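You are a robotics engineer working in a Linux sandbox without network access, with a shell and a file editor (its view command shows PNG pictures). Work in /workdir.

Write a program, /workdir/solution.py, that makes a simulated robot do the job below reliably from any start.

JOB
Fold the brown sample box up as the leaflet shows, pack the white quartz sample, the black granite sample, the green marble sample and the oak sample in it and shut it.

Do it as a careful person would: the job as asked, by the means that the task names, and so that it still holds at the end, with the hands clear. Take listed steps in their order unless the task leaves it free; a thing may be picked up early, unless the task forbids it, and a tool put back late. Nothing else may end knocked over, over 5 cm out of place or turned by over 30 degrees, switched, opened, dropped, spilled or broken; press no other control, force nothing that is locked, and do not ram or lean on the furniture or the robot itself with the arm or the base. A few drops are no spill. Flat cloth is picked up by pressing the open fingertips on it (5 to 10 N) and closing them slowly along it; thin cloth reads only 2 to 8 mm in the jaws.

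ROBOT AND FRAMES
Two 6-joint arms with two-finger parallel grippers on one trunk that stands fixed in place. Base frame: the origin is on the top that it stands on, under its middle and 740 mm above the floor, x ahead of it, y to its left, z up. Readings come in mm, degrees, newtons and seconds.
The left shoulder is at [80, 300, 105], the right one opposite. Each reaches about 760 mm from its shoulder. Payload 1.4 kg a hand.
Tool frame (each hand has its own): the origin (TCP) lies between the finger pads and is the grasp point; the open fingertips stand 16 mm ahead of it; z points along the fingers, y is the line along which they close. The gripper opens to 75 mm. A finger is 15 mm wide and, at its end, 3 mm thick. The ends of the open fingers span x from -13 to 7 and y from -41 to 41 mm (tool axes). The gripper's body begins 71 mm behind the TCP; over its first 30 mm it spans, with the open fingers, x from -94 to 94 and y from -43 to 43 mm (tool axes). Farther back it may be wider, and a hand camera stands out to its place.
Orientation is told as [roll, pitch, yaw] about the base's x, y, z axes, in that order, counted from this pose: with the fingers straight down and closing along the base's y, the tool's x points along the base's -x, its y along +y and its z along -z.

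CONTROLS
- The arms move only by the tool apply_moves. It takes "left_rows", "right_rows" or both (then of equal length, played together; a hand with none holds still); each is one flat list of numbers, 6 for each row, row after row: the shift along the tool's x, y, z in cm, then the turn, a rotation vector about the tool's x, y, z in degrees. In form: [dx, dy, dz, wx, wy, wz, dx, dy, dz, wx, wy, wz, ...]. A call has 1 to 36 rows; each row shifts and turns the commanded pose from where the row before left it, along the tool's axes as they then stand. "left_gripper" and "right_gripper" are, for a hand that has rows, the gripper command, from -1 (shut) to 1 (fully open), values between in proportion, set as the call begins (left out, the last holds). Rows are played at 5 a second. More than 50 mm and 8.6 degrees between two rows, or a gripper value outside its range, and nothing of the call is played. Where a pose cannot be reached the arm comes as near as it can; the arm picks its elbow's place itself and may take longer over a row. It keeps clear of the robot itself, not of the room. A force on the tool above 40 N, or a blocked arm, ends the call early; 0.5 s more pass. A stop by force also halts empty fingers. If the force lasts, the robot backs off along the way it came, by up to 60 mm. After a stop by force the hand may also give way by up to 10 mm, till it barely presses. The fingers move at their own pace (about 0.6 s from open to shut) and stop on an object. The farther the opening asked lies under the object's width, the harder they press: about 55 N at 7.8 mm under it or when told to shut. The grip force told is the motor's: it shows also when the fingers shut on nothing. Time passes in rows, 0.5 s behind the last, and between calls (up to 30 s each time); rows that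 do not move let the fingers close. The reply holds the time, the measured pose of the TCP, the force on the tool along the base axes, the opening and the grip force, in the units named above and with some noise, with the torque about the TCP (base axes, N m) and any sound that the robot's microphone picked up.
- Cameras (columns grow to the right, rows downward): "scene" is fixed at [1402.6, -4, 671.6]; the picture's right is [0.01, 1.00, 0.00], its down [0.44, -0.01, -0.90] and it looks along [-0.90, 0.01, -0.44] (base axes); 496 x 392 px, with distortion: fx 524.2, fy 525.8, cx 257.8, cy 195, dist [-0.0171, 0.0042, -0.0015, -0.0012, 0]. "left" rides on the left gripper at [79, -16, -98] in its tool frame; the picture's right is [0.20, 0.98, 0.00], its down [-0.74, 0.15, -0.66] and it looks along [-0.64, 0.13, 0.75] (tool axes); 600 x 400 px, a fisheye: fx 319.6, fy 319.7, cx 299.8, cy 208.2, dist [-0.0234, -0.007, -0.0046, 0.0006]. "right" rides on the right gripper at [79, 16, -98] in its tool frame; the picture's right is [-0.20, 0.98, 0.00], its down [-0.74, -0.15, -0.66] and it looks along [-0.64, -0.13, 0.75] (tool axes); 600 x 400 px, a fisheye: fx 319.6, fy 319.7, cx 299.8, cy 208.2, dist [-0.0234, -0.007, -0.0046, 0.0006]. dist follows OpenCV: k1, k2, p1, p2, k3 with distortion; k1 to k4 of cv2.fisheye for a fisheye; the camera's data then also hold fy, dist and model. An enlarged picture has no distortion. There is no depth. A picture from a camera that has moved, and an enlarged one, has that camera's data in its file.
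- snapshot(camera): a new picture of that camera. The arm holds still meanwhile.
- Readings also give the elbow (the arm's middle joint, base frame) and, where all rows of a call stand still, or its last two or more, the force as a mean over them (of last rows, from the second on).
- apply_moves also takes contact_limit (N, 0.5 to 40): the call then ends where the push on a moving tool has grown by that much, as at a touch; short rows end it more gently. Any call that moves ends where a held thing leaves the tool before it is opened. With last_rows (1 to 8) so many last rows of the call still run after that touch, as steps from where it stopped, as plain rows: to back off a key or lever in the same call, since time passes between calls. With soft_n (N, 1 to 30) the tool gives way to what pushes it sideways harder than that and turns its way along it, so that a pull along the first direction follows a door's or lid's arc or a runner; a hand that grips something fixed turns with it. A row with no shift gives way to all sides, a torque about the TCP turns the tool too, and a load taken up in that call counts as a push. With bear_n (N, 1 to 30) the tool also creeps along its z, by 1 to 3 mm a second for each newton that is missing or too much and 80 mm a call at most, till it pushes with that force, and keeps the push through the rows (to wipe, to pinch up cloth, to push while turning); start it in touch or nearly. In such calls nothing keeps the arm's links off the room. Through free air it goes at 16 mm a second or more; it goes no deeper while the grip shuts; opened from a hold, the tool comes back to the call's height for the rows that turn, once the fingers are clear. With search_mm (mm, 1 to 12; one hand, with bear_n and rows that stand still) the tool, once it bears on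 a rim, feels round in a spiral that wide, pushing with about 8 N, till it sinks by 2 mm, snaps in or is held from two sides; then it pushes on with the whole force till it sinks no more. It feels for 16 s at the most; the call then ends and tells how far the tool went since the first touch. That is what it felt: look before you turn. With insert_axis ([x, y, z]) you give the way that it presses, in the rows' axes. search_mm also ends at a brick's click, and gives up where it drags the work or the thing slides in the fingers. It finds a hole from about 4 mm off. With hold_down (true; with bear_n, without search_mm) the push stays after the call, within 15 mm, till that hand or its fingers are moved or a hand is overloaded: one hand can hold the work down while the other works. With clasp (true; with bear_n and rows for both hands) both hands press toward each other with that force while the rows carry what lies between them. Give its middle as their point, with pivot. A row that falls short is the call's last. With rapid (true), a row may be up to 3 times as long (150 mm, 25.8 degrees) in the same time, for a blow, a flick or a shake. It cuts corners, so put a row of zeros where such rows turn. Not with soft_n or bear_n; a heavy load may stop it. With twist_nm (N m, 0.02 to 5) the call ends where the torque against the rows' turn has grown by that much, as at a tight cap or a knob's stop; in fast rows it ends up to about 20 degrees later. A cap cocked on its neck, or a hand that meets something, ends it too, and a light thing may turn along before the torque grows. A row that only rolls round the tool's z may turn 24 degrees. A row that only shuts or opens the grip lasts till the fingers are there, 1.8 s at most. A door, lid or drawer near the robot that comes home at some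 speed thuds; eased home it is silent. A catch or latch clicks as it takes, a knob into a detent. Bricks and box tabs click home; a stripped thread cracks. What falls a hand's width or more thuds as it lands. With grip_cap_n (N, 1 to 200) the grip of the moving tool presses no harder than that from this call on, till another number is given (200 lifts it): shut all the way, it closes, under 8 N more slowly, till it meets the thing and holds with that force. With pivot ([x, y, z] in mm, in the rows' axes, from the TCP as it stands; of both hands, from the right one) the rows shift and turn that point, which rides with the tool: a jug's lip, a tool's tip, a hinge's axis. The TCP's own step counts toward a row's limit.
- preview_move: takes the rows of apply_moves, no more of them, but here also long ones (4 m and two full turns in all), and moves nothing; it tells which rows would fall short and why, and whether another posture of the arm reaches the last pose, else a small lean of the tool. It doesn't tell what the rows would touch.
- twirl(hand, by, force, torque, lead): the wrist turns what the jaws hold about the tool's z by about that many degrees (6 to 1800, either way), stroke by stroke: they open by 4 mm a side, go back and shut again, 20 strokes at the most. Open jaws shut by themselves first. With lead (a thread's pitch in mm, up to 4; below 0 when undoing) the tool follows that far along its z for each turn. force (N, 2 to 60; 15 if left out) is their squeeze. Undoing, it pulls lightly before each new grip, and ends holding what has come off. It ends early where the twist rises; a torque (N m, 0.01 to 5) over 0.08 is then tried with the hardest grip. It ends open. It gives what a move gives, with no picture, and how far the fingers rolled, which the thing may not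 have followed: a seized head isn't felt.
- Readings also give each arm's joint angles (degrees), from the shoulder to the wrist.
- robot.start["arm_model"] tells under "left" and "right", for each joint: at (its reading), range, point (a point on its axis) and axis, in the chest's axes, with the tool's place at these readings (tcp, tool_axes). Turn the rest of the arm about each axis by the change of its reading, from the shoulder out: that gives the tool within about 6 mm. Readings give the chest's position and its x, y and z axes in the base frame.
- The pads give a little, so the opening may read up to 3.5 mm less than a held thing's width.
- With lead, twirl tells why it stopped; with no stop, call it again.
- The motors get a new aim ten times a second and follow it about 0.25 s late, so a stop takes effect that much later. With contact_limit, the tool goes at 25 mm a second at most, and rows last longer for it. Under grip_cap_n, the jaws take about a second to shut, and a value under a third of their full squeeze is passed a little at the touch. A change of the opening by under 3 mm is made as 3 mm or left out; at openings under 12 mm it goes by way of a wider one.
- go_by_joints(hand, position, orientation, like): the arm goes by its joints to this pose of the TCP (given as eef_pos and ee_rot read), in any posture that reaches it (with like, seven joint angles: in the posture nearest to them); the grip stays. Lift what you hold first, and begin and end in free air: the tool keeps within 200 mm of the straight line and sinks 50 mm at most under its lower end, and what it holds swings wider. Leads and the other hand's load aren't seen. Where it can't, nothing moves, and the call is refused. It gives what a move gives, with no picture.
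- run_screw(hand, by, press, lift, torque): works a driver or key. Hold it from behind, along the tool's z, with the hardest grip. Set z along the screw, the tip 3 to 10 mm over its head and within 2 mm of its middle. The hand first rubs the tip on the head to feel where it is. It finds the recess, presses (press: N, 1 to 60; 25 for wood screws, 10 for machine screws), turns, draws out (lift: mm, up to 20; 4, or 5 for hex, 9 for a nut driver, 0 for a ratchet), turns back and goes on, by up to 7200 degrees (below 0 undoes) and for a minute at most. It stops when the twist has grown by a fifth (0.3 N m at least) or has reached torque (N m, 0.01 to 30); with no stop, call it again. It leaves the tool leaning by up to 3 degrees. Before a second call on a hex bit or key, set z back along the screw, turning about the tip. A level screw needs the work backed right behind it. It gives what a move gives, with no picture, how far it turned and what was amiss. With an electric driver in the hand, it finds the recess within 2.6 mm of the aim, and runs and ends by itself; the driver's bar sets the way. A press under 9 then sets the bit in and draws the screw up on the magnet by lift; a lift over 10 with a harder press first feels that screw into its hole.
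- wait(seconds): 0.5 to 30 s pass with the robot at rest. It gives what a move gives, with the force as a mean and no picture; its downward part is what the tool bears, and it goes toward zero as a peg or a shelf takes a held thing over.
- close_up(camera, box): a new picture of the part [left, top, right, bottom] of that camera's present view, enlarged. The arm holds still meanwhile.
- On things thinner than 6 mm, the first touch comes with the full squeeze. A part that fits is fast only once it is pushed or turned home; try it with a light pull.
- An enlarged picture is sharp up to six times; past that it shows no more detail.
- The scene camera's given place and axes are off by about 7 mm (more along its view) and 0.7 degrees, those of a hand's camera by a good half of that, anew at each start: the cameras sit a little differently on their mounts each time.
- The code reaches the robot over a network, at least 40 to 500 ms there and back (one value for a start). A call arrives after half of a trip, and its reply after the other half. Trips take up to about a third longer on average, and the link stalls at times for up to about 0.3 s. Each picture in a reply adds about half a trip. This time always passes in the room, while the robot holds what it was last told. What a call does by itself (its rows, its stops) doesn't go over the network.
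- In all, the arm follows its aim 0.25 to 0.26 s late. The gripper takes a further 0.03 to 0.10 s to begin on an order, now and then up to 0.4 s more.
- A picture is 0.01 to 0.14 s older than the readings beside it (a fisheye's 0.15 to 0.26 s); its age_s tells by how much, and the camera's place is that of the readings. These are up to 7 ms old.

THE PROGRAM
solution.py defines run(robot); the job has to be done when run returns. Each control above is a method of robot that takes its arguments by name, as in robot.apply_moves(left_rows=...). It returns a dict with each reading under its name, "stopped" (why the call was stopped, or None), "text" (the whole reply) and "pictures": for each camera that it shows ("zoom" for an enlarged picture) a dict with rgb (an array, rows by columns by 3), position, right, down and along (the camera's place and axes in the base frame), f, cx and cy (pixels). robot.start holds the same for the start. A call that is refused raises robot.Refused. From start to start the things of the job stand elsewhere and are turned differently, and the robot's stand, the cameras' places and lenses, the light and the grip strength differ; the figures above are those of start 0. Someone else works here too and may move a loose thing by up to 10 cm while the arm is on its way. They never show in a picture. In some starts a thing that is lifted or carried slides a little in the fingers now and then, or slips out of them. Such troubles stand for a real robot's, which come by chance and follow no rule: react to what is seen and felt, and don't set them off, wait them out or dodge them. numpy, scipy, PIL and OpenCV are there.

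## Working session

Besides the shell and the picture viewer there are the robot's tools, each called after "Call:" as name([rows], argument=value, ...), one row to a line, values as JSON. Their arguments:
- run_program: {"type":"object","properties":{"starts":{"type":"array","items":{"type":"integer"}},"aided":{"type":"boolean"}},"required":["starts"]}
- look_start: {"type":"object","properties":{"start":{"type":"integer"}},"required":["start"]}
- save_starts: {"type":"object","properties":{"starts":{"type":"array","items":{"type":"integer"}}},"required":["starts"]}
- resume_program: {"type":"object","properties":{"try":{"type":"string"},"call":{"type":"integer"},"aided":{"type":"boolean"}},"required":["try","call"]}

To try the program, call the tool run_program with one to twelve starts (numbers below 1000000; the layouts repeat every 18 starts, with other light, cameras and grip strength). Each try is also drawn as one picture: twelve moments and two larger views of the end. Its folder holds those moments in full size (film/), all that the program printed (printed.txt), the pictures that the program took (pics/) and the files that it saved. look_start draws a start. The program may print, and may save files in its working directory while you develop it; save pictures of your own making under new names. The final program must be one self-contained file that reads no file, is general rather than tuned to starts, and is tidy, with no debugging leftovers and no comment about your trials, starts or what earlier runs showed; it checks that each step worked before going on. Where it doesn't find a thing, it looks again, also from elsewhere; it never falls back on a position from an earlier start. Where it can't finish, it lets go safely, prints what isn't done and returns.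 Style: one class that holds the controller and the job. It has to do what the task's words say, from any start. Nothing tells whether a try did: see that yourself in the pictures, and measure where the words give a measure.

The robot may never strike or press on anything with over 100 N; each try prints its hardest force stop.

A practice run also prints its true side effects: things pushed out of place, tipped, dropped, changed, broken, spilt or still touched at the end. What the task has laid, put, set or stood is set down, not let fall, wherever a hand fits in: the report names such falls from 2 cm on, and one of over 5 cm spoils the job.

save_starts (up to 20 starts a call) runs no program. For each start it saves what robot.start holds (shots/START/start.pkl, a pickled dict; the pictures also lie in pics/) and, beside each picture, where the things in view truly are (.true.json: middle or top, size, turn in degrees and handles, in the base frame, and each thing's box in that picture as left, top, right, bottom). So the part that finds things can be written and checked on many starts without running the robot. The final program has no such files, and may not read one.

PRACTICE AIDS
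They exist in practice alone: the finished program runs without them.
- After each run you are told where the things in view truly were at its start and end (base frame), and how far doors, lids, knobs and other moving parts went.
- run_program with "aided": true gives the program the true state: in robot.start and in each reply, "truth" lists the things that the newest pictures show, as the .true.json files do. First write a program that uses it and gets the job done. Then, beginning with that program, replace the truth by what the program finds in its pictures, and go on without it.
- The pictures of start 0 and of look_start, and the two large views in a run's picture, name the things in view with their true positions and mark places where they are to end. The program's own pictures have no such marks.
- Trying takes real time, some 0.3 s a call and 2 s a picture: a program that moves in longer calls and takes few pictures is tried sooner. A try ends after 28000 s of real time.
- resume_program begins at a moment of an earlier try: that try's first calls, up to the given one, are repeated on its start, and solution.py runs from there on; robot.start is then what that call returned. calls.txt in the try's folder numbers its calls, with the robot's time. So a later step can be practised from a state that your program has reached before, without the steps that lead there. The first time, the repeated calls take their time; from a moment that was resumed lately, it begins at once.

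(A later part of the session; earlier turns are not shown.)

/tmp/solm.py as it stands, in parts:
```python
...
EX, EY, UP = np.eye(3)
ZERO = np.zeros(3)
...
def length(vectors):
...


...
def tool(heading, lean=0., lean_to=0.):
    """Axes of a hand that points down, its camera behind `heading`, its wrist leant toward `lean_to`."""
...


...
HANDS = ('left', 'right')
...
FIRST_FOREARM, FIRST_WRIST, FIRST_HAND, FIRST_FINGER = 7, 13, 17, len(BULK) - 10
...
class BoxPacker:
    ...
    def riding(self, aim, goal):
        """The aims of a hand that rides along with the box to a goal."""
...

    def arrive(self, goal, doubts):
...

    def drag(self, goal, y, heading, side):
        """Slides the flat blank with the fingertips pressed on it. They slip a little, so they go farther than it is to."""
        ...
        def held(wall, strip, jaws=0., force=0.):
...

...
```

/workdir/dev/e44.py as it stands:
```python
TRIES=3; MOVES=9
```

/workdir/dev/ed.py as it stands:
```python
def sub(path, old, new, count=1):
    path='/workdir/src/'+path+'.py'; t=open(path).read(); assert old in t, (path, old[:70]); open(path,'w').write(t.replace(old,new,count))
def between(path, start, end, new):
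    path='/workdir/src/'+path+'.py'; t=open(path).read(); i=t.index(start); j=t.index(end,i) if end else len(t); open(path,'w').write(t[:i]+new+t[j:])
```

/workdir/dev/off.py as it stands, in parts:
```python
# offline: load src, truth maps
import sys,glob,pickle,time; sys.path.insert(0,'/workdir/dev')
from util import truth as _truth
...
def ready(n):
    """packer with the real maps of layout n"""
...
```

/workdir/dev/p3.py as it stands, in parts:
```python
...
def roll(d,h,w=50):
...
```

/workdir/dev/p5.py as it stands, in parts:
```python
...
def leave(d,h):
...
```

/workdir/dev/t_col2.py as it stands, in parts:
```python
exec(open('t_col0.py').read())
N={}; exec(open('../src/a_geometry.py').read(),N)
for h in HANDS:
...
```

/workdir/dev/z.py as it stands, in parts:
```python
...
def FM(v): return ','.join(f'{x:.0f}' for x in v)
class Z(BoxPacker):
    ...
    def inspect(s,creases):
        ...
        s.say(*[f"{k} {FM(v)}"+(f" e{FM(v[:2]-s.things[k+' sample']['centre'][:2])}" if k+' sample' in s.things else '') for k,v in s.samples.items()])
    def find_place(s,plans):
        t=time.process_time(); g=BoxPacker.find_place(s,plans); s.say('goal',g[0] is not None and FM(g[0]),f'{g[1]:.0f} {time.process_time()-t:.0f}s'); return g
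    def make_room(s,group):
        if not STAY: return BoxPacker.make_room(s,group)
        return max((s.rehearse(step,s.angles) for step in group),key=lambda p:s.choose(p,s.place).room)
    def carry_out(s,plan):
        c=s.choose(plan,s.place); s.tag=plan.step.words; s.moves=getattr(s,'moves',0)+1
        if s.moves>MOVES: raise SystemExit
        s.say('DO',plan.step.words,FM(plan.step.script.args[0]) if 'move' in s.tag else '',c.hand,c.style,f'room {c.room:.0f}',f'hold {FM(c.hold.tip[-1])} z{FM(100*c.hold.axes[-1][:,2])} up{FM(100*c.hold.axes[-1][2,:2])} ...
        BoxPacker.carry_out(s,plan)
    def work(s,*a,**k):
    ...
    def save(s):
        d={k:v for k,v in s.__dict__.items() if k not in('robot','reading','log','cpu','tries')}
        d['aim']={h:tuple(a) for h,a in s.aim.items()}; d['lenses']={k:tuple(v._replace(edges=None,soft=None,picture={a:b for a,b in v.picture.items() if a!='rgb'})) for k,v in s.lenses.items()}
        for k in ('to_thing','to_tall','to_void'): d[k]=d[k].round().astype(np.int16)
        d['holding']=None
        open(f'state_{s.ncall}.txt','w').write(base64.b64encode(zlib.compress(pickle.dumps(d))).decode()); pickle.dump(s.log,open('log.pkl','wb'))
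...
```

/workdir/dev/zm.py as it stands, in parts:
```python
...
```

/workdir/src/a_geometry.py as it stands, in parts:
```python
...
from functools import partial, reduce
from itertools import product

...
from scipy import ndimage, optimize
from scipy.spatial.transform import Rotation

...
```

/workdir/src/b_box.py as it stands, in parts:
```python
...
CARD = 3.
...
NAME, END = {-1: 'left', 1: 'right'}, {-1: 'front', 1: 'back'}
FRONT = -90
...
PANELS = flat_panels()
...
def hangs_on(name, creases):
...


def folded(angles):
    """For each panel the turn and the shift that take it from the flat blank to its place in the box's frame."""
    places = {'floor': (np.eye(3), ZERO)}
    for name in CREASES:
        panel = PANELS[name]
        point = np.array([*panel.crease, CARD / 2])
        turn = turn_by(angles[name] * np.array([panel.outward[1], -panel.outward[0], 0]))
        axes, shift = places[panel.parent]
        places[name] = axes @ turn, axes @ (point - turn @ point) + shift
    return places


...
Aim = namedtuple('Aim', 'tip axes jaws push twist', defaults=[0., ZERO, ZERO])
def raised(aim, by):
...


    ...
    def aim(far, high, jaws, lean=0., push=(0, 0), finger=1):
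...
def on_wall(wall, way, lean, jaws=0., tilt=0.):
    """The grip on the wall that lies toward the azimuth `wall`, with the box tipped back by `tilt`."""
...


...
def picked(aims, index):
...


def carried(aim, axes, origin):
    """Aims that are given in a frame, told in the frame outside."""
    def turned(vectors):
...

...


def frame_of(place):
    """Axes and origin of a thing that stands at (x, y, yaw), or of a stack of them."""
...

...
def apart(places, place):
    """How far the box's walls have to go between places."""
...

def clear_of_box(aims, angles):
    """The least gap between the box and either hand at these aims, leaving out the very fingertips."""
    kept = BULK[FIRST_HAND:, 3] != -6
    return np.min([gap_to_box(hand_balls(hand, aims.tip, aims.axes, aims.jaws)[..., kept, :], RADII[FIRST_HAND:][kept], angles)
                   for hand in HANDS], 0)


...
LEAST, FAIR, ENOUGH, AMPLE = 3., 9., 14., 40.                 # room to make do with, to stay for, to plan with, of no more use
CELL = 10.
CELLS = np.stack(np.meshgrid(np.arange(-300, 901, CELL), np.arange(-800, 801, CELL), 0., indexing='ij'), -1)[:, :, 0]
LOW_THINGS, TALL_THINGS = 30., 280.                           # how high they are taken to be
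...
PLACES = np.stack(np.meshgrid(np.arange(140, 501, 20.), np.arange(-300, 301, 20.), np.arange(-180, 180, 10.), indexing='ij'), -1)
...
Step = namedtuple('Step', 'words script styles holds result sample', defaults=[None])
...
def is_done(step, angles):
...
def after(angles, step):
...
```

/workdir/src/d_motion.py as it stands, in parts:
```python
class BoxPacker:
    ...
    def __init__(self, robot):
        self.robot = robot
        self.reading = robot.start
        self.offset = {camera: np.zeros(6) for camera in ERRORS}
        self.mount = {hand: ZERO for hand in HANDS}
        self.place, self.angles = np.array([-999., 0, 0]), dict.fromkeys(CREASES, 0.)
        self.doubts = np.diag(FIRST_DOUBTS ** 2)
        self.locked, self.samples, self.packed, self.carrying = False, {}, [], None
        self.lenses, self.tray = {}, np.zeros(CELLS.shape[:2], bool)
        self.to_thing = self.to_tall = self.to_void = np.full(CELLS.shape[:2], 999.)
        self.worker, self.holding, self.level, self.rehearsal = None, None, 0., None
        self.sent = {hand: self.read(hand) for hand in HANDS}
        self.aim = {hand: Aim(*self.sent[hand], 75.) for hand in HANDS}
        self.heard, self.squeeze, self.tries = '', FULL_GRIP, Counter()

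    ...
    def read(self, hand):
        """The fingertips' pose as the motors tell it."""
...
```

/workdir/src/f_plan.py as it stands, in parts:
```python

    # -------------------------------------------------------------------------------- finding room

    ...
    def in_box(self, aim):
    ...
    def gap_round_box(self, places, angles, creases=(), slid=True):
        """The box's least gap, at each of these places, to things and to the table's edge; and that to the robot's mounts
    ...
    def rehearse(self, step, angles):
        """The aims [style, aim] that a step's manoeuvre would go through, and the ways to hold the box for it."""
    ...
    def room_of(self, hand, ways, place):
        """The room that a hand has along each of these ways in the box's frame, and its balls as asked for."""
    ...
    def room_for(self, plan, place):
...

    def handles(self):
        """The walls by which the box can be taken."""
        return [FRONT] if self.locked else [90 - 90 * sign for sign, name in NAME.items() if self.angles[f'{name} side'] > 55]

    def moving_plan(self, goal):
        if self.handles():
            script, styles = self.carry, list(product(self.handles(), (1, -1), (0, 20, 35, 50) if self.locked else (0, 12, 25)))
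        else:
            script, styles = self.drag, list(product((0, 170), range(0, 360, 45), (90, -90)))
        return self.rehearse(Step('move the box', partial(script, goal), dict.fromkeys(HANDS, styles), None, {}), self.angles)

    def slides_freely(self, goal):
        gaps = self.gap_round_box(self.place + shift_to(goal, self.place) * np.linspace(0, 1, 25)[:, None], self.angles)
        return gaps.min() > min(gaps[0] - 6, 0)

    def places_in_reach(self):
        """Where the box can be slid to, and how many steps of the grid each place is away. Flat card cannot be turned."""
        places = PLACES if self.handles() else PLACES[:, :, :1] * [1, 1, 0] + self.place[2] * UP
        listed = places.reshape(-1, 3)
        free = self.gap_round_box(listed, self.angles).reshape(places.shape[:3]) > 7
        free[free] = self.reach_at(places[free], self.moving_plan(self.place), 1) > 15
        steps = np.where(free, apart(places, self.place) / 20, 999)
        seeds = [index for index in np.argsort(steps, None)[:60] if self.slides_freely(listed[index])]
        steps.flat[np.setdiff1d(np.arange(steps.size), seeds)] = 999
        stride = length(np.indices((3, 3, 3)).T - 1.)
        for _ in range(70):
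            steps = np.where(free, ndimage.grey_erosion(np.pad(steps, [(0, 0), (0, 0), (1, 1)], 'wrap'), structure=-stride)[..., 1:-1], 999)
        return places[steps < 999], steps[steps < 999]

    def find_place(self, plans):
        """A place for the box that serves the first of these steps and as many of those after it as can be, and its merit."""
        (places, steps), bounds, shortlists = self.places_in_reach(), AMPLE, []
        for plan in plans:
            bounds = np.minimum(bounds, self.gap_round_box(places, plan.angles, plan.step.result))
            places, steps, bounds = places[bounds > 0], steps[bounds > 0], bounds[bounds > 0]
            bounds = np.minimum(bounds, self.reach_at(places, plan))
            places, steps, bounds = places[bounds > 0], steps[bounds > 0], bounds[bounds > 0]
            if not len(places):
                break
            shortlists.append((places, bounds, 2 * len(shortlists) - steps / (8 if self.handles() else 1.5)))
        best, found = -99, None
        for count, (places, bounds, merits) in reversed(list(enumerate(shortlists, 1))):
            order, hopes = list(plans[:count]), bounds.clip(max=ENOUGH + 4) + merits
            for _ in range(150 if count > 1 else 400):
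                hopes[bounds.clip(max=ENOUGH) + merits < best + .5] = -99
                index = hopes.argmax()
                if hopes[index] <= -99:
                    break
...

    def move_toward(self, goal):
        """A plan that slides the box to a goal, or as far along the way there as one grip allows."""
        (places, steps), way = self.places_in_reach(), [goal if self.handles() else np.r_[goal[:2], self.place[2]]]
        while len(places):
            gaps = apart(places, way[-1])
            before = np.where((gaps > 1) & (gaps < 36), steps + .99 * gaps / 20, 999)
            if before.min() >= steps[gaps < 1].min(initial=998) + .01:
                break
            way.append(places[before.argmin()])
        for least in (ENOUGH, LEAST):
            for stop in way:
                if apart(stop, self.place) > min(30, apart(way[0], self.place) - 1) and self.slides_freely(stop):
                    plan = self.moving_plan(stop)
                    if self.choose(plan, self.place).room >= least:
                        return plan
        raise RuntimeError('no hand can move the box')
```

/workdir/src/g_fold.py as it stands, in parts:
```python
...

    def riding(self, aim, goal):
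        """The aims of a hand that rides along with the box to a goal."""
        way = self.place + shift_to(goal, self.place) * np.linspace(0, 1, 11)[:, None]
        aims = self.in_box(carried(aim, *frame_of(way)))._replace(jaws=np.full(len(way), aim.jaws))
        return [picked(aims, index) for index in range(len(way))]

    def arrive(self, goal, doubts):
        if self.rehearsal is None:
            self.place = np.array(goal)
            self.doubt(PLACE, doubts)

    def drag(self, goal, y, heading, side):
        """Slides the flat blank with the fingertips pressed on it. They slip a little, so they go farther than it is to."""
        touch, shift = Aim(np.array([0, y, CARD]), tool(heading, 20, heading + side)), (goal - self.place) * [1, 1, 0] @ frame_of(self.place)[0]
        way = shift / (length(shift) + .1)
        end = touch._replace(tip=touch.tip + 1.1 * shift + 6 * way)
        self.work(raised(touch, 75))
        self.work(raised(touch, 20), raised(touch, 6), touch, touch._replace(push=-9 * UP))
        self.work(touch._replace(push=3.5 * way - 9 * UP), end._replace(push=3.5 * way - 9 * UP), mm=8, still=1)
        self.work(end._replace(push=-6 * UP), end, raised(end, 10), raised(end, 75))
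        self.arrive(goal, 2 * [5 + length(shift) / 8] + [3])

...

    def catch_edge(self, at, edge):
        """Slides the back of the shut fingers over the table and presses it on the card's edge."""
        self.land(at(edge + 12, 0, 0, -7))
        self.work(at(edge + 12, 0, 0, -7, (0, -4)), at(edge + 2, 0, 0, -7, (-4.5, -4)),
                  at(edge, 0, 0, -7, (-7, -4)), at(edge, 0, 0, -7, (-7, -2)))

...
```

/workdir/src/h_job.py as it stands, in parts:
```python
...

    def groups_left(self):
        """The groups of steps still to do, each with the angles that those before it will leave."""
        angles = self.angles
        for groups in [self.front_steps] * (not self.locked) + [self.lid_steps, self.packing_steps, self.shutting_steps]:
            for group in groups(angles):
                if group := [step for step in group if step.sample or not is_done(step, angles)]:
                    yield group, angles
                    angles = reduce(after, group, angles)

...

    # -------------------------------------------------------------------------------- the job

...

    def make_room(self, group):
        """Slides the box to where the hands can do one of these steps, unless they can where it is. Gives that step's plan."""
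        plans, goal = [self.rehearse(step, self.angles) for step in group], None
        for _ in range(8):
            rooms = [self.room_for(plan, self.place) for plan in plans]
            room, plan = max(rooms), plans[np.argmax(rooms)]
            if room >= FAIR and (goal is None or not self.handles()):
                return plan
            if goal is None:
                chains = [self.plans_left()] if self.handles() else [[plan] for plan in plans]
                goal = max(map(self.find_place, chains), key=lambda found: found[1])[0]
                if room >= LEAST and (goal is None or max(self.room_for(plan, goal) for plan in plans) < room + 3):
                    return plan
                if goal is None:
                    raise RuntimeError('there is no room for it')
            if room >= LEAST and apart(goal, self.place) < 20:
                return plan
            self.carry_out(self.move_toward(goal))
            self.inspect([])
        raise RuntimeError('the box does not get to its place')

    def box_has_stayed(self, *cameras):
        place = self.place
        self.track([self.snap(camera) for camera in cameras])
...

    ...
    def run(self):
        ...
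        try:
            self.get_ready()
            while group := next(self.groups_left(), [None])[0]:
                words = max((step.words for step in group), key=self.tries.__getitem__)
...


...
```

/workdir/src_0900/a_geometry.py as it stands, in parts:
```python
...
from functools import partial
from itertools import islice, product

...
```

```bash
cd /workdir; cat > /tmp/p.py <<'E'
import sys; sys.path.insert(0,'/workdir/dev')
from ed import *
between('f_plan','    def handles(self)','    def find_place','''    def handles(self):
        """The walls by which the box can be taken."""
        return [90 - 90 * sign for sign, name in NAME.items() if self.angles[f'{name} side'] > 55] + [FRONT] * self.locked

    def moving_plan(self, way):
        if self.handles():
            script, styles = self.carry, [(wall, along, lean) for wall, along in product(self.handles(), (1, -1))
                                          for lean in ((0, 20, 35, 50) if wall == FRONT else (0, 12, 25))
                                          if clear_of_box(on_wall(wall, along, lean, 32), self.angles, LID_PANELS) > 5]
        else:
            script, styles = self.drag, list(product((0, 170), range(0, 360, 45), (90, -90)))
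        return self.rehearse(Step('move the box', partial(script, way), dict.fromkeys(HANDS, styles), None, {}), self.angles)

    def grip_rooms(self, places, wanted, here):
        """The room [grip, x, y, yaw] that each grip for moving the box has at the wanted places."""
        plan, rooms = self.moving_plan(np.array([self.place, self.place])), []
        for hand, aims in plan.aims.items():
            for index, style in enumerate(plan.step.styles[hand]):
                room = np.full(wanted.shape, np.nan)
                room = self.known_rooms.setdefault((hand, style), room) if self.handles() else room
                room[here] = np.nan
                new = wanted & np.isnan(room)
                ways = carried(picked(aims, (index, [0, aims.tip.shape[1] // 2])), *frame_of(places[new][:, None]))
                room[new] = self.room_of(hand, ways._replace(jaws=ways.jaws + 0 * ways.tip[..., 0]), ZERO)[0]
                rooms.append(np.where(wanted, room, -99))
                room[here] = np.nan
        return np.array(rooms)

    def routes(self):
        """The places that the box can be slid to, what the way to each costs, and a function that tells that way as far
        as its first grip lasts. Flat card cannot be turned."""
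        places = PLACES.copy() if self.handles() else PLACES[:, :, :1] * [1, 1, 0] + self.place[2] * UP
        here = np.unravel_index(apart(places, self.place).argmin(), places.shape[:3])
        places[here], listed = self.place, places.reshape(-1, 3)
        gaps = self.gap_round_box(listed, self.angles).reshape(places.shape[:3])
        gaps[here] = ENOUGH
        rooms = np.minimum(self.grip_rooms(places, gaps > -12, here), gaps + 9)
        usable = rooms > -3
        usable[(slice(None), *here)] = rooms[(slice(None), *here)] > -15
        spots = np.r_[np.arange(len(listed)), np.flatnonzero(usable) % len(listed)]
        nodes, tolls = np.full(usable.shape, -1), 1 + ((ENOUGH - rooms[usable]).clip(0) / 4) ** 2
        nodes[usable] = held = np.arange(len(listed), len(spots))
        edges = [(spots[held], held, REGRIP + tolls), (held, spots[held], tolls)]
        for stride in product((-1, 0, 1), repeat=3):
            beside = np.roll(nodes, stride, (1, 2, 3))[usable]
            far = apart(listed[spots[beside]], listed[spots[held]]) / 20
            near = (beside >= 0) & (far > 0) & (far < 5) & (places.shape[2] > 1 or not stride[2])
            edges.append((held[near], beside[near], (far * tolls)[near]))
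        starts, ends, weights = map(np.concatenate, zip(*edges))
        start = np.ravel_multi_index(here, gaps.shape)
        costs, before = csgraph.dijkstra(csr_matrix((weights, (starts, ends)), (len(spots),) * 2), indices=start, return_predecessors=True)
        reached = np.flatnonzero(np.isfinite(costs[:len(listed)]))

        def first_leg(goal):
            node, leg = reached[apart(listed[reached], goal).argmin()], []
            while node != start:
                leg, node = [listed[spots[node]]] + leg if node >= len(listed) else [], before[node]
            return np.array(leg or [self.place, goal])

        return listed[reached], costs[reached], first_leg

''')
between('f_plan','    def move_toward',None,'')
sub('f_plan','''    def find_place(self, plans):
        """A place for the box that serves the first of these steps and as many of those after it as can be, and its merit."""
        (places, steps), bounds, shortlists = self.places_in_reach(), AMPLE, []
''','''    def find_place(self, plans, places, costs):
        """The place that serves the first of these steps and as many of those after it as can be, and its merit."""
        bounds, shortlists = AMPLE, []
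''')
t=open('/workdir/src/f_plan.py').read()
t=t.replace('places, steps, bounds = places[bounds > 0], steps[bounds > 0]','places, costs, bounds = places[bounds > 0], costs[bounds > 0]').replace('- steps / (8 if self.handles() else 1.5)','- costs / (10 if self.handles() else 3)')
open('/workdir/src/f_plan.py','w').write(t.rstrip()+'\n')
sub('a_geometry','from scipy.spatial','from scipy.sparse import csgraph, csr_matrix\nfrom scipy.spatial')
sub('b_box','''def clear_of_box(aims, angles):''','''def clear_of_box(aims, angles, names=PANELS):''')
sub('b_box','''RADII[FIRST_HAND:][kept], angles)''','''RADII[FIRST_HAND:][kept], angles, names)''')
sub('b_box','''def folded(angles):''','''LID_PANELS = [name for name in PANELS if hangs_on(name, ['back wall'])]


def folded(angles):''')
sub('b_box','''CELL = 10.
''','''REGRIP = 10.                                                  # what a new grip on the box costs, in strides of PLACES
CELL = 10.
''')
sub('d_motion','''        self.worker, self.holding,''','''        self.known_rooms = {}
        self.worker, self.holding,''')
between('g_fold','    def riding(self','    def arrive','''    def riding(self, aim, way):
        """The aims of a hand that rides along with the box through these places."""
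        aims = self.in_box(carried(aim, *frame_of(way)))._replace(jaws=np.full(len(way), aim.jaws))
        return [picked(aims, index) for index in range(len(way))]

''')
between('g_fold','    def drag(self','    def catch_edge','''    def drag(self, way, y, heading, side):
        """Slides the flat blank with the fingertips pressed on it. They slip a little, so they go farther than it is to."""
        touch, shifts = Aim(np.array([0, y, CARD]), tool(heading, 20, heading + side)), (way - way[0]) * [1, 1, 0] @ frame_of(way[0])[0]
        aheads = np.gradient(shifts, axis=0) / (length(np.gradient(shifts, axis=0))[:, None] + .1)
        end = touch._replace(tip=touch.tip + 1.1 * shifts[-1] + 6 * aheads[-1])
        self.work(raised(touch, 75))
        self.work(raised(touch, 20), raised(touch, 6), touch, touch._replace(push=-9 * UP))
        self.work(*[touch._replace(tip=touch.tip + 1.1 * shift, push=3.5 * ahead - 9 * UP) for shift, ahead in zip(shifts, aheads)],
                  end._replace(push=3.5 * aheads[-1] - 9 * UP), mm=8, still=1)
        self.work(end._replace(push=-6 * UP), end, raised(end, 10), raised(end, 75))
        self.arrive(way[-1], 2 * [5 + length(shifts[-1]) / 8] + [3])

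    def carry(self, way, wall, along, lean):
        """Slides the box over the table by one of its walls."""
        opened, aims = on_wall(wall, along, lean, 32), self.riding(on_wall(wall, along, lean), way)
        self.work(raised(opened, 50))
        self.work(opened, mm=15)
        self.work(aims[0], still=3)
        self.work(*aims[1:], mm=18)
        opened = self.riding(opened, way)[-1]
        self.work(opened, still=2)
        self.work(raised(opened, 50))
        self.arrive(way[-1], (6, 6, 3))

''')
between('h_job','    def make_room','    def box_has_stayed','''    def make_room(self, group):
        """Slides the box to where the hands can do one of these steps, unless they can where it is. Gives that step's plan."""
        plans, goal = [self.rehearse(step, self.angles) for step in group], None
        for _ in range(8):
            rooms = [self.room_for(plan, self.place) for plan in plans]
            room, plan = max(rooms), plans[np.argmax(rooms)]
            if room >= FAIR and (goal is None or not self.handles()) or room > 0 and goal is not None and apart(goal, self.place) < 25:
                return plan
            places, costs, first_leg = self.routes()
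            if goal is None:
                chains = [[plan] + self.plans_left(plan.step) * bool(self.handles()) for plan in plans]
                goal = max((self.find_place(chain, places, costs) for chain in chains), key=lambda found: found[1])[0]
                if room > 0 and (goal is None or max(self.room_for(plan, goal) for plan in plans) < room + 3):
                    return plan
                if goal is None:
                    raise RuntimeError('there is no room for it')
            self.carry_out(self.moving_plan(first_leg(goal)))
            self.inspect([])
        raise RuntimeError('the box does not get to its place')

''')
between('h_job','    def groups_left','    # ------------------------------------------------------------------------------'+'-- the job','''    def groups_left(self, angles):
        """The groups of steps still to do, each with the angles that those before it will leave."""
        for groups in [self.front_steps] * (not self.locked) + [self.lid_steps, self.packing_steps, self.shutting_steps]:
            for group in groups(angles):
                if group := [step for step in group if step.sample or not is_done(step, angles)]:
                    yield group, angles
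                    angles = reduce(after, group, angles)

    def plans_left(self, first):
        """The plans of the next few steps after this one."""
        steps = ((step, reduce(after, group[:index], angles)) for group, angles in self.groups_left(after(self.angles, first))
                 for index, step in enumerate(group) if step.words != first.words)
        return [self.rehearse(step, angles) for step, angles in islice(steps, 8)]

''')
sub('h_job','next(self.groups_left(), [None])','next(self.groups_left(self.angles), [None])')
sub('a_geometry','from itertools import product','from itertools import islice, product')
p='/workdir/dev/z.py'; t=open(p).read()
t=t.replace("def find_place(s,plans):","def find_place(s,plans,*a):").replace("BoxPacker.find_place(s,plans)","BoxPacker.find_place(s,plans,*a)").replace("FM(plan.step.script.args[0])","FM(plan.step.script.args[0][-1])")
t=t.replace("'log','cpu','tries')}","'log','cpu','tries','known_rooms')}")
open(p,'w').write(t)
E
python3 /tmp/p.py; cat > /tmp/t8.py <<'E'
exec(open('/workdir/dev/off.py').read())
d=ready(6); t=time.time(); p,c,leg=d.routes(); print(len(p),time.time()-t,leg(p[len(p)//2]))
d.angles['left side']=78; t=time.time(); p,c,leg=d.routes(); print(len(p),time.time()-t,np.percentile(c,[10,50,90]))
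d.angles['right side']=78; t=time.time(); p,c,leg=d.routes(); print(len(p),time.time()-t,np.percentile(c,[10,50,90]))
t=time.time(); p,c,leg=d.routes(); print(len(p),time.time()-t,leg(p[len(p)//2]))
E
OMP_NUM_THREADS=1 python3 /tmp/t8.py
```

```text
28 0.18175339698791504 [[232.1 -89.8  72.6]
 [220.  -60.   72.6]
 [220.  -40.   72.6]]
676 0.8157641887664795 [16.6 28.6 45.9]
743 0.9186511039733887 [16.5 24.7 47. ]
743 0.6698436737060547 [[232.1 -89.8  72.6]
 [220.  -60.   60. ]
 [220.  -40.   60. ]
 [220.  -20.   60. ]
 [220.    0.   50. ]
 [220.   20.   40. ]
 [200.   40.   30. ]
 [200.   60.   30. ]]
```

```bash
cd /workdir && ls dev src && cat dev/mockall.sh && cat dev/mk.sh && wc -l src/*
```

```text
dev:
arm.py
arm_009_start1.pkl
arm_009_start11.pkl
blank.py
cal.py
dims.py
e1.py
e10.py
e11.py
e12.py
e13.py
e14.py
e15.py
e16.py
e17.py
e18.py
e19.py
e2.py
e20.py
e21.py
e22.py
e23.py
e24.py
e25.py
e26.py
e27.py
e28.py
e29.py
e3.py
e30.py
e31.py
e32.py
e33.py
e34.py
e35.py
e36.py
e37.py
e38.py
e39.py
e4.py
e40.py
e41.py
e42.py
e43.py
e44.py
e45.py
e46.py
e47.py
e48.py
e49.py
e5.py
e50.py
e51.py
e52.py
e53.py
e54.py
e6.py
e7.py
e8.py
e9.py
ed.py
fake.py
fing.py
kin.py
last.sh
lib.py
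logs.py
map0.pkl
map1.pkl
map10.pkl
map11.pkl
map12.pkl
map13.pkl
map14.pkl
map15.pkl
map16.pkl
map17.pkl
map2.pkl
map3.pkl
map4.pkl
map5.pkl
map6.pkl
map7.pkl
map8.pkl
map9.pkl
mk.sh
mock.py
mockall.sh
mosaic.py
msum.py
off.py
p1.py
p2.py
p3.py
p4.py
p5.py
probe.pkl
probe2.pkl
res.sh
s1.py
sheet.py
sum.py
t_arm.py
t_arm2.py
t_chain.py
t_col.py
t_col0.py
t_col1.py
t_col2.py
t_feas.py
t_feas2.py
t_first.py
t_fit.py
t_g.py
t_k.py
t_map.py
t_tip.py
t_tip2.py
t_v.py
t_w.py
t_w2.py
t_why.py
top.py
util.py
vis.py
xp.py
y.py
z.py
zm.py

src:
a_geometry.py
b_box.py
c_pictures.py
d_motion.py
e_see.py
f_plan.py
g_fold.py
h_job.py
#!/bin/bash
# mockall.sh layouts...
cd /workdir/dev; cat ../src/[a-x]_*.py z.py e44.py zm.py > /tmp/solm.py; mkdir -p /tmp/mk
printf '%s\n' "$@" | OMP_NUM_THREADS=1 SOL=/tmp/solm.py xargs -P2 -I{} sh -c 'timeout 1500 python3 mock.py run {} > /tmp/mk/{}.txt 2>&1'
#!/bin/bash
cd /workdir/dev; cat ../src/[a-x]_*.py "$@" > ../solution.py; python3 -m py_compile ../solution.py
   211 src/a_geometry.py
   294 src/b_box.py
   190 src/c_pictures.py
   114 src/d_motion.py
   337 src/e_see.py
   247 src/f_plan.py
   327 src/g_fold.py
   226 src/h_job.py
  1946 total
```

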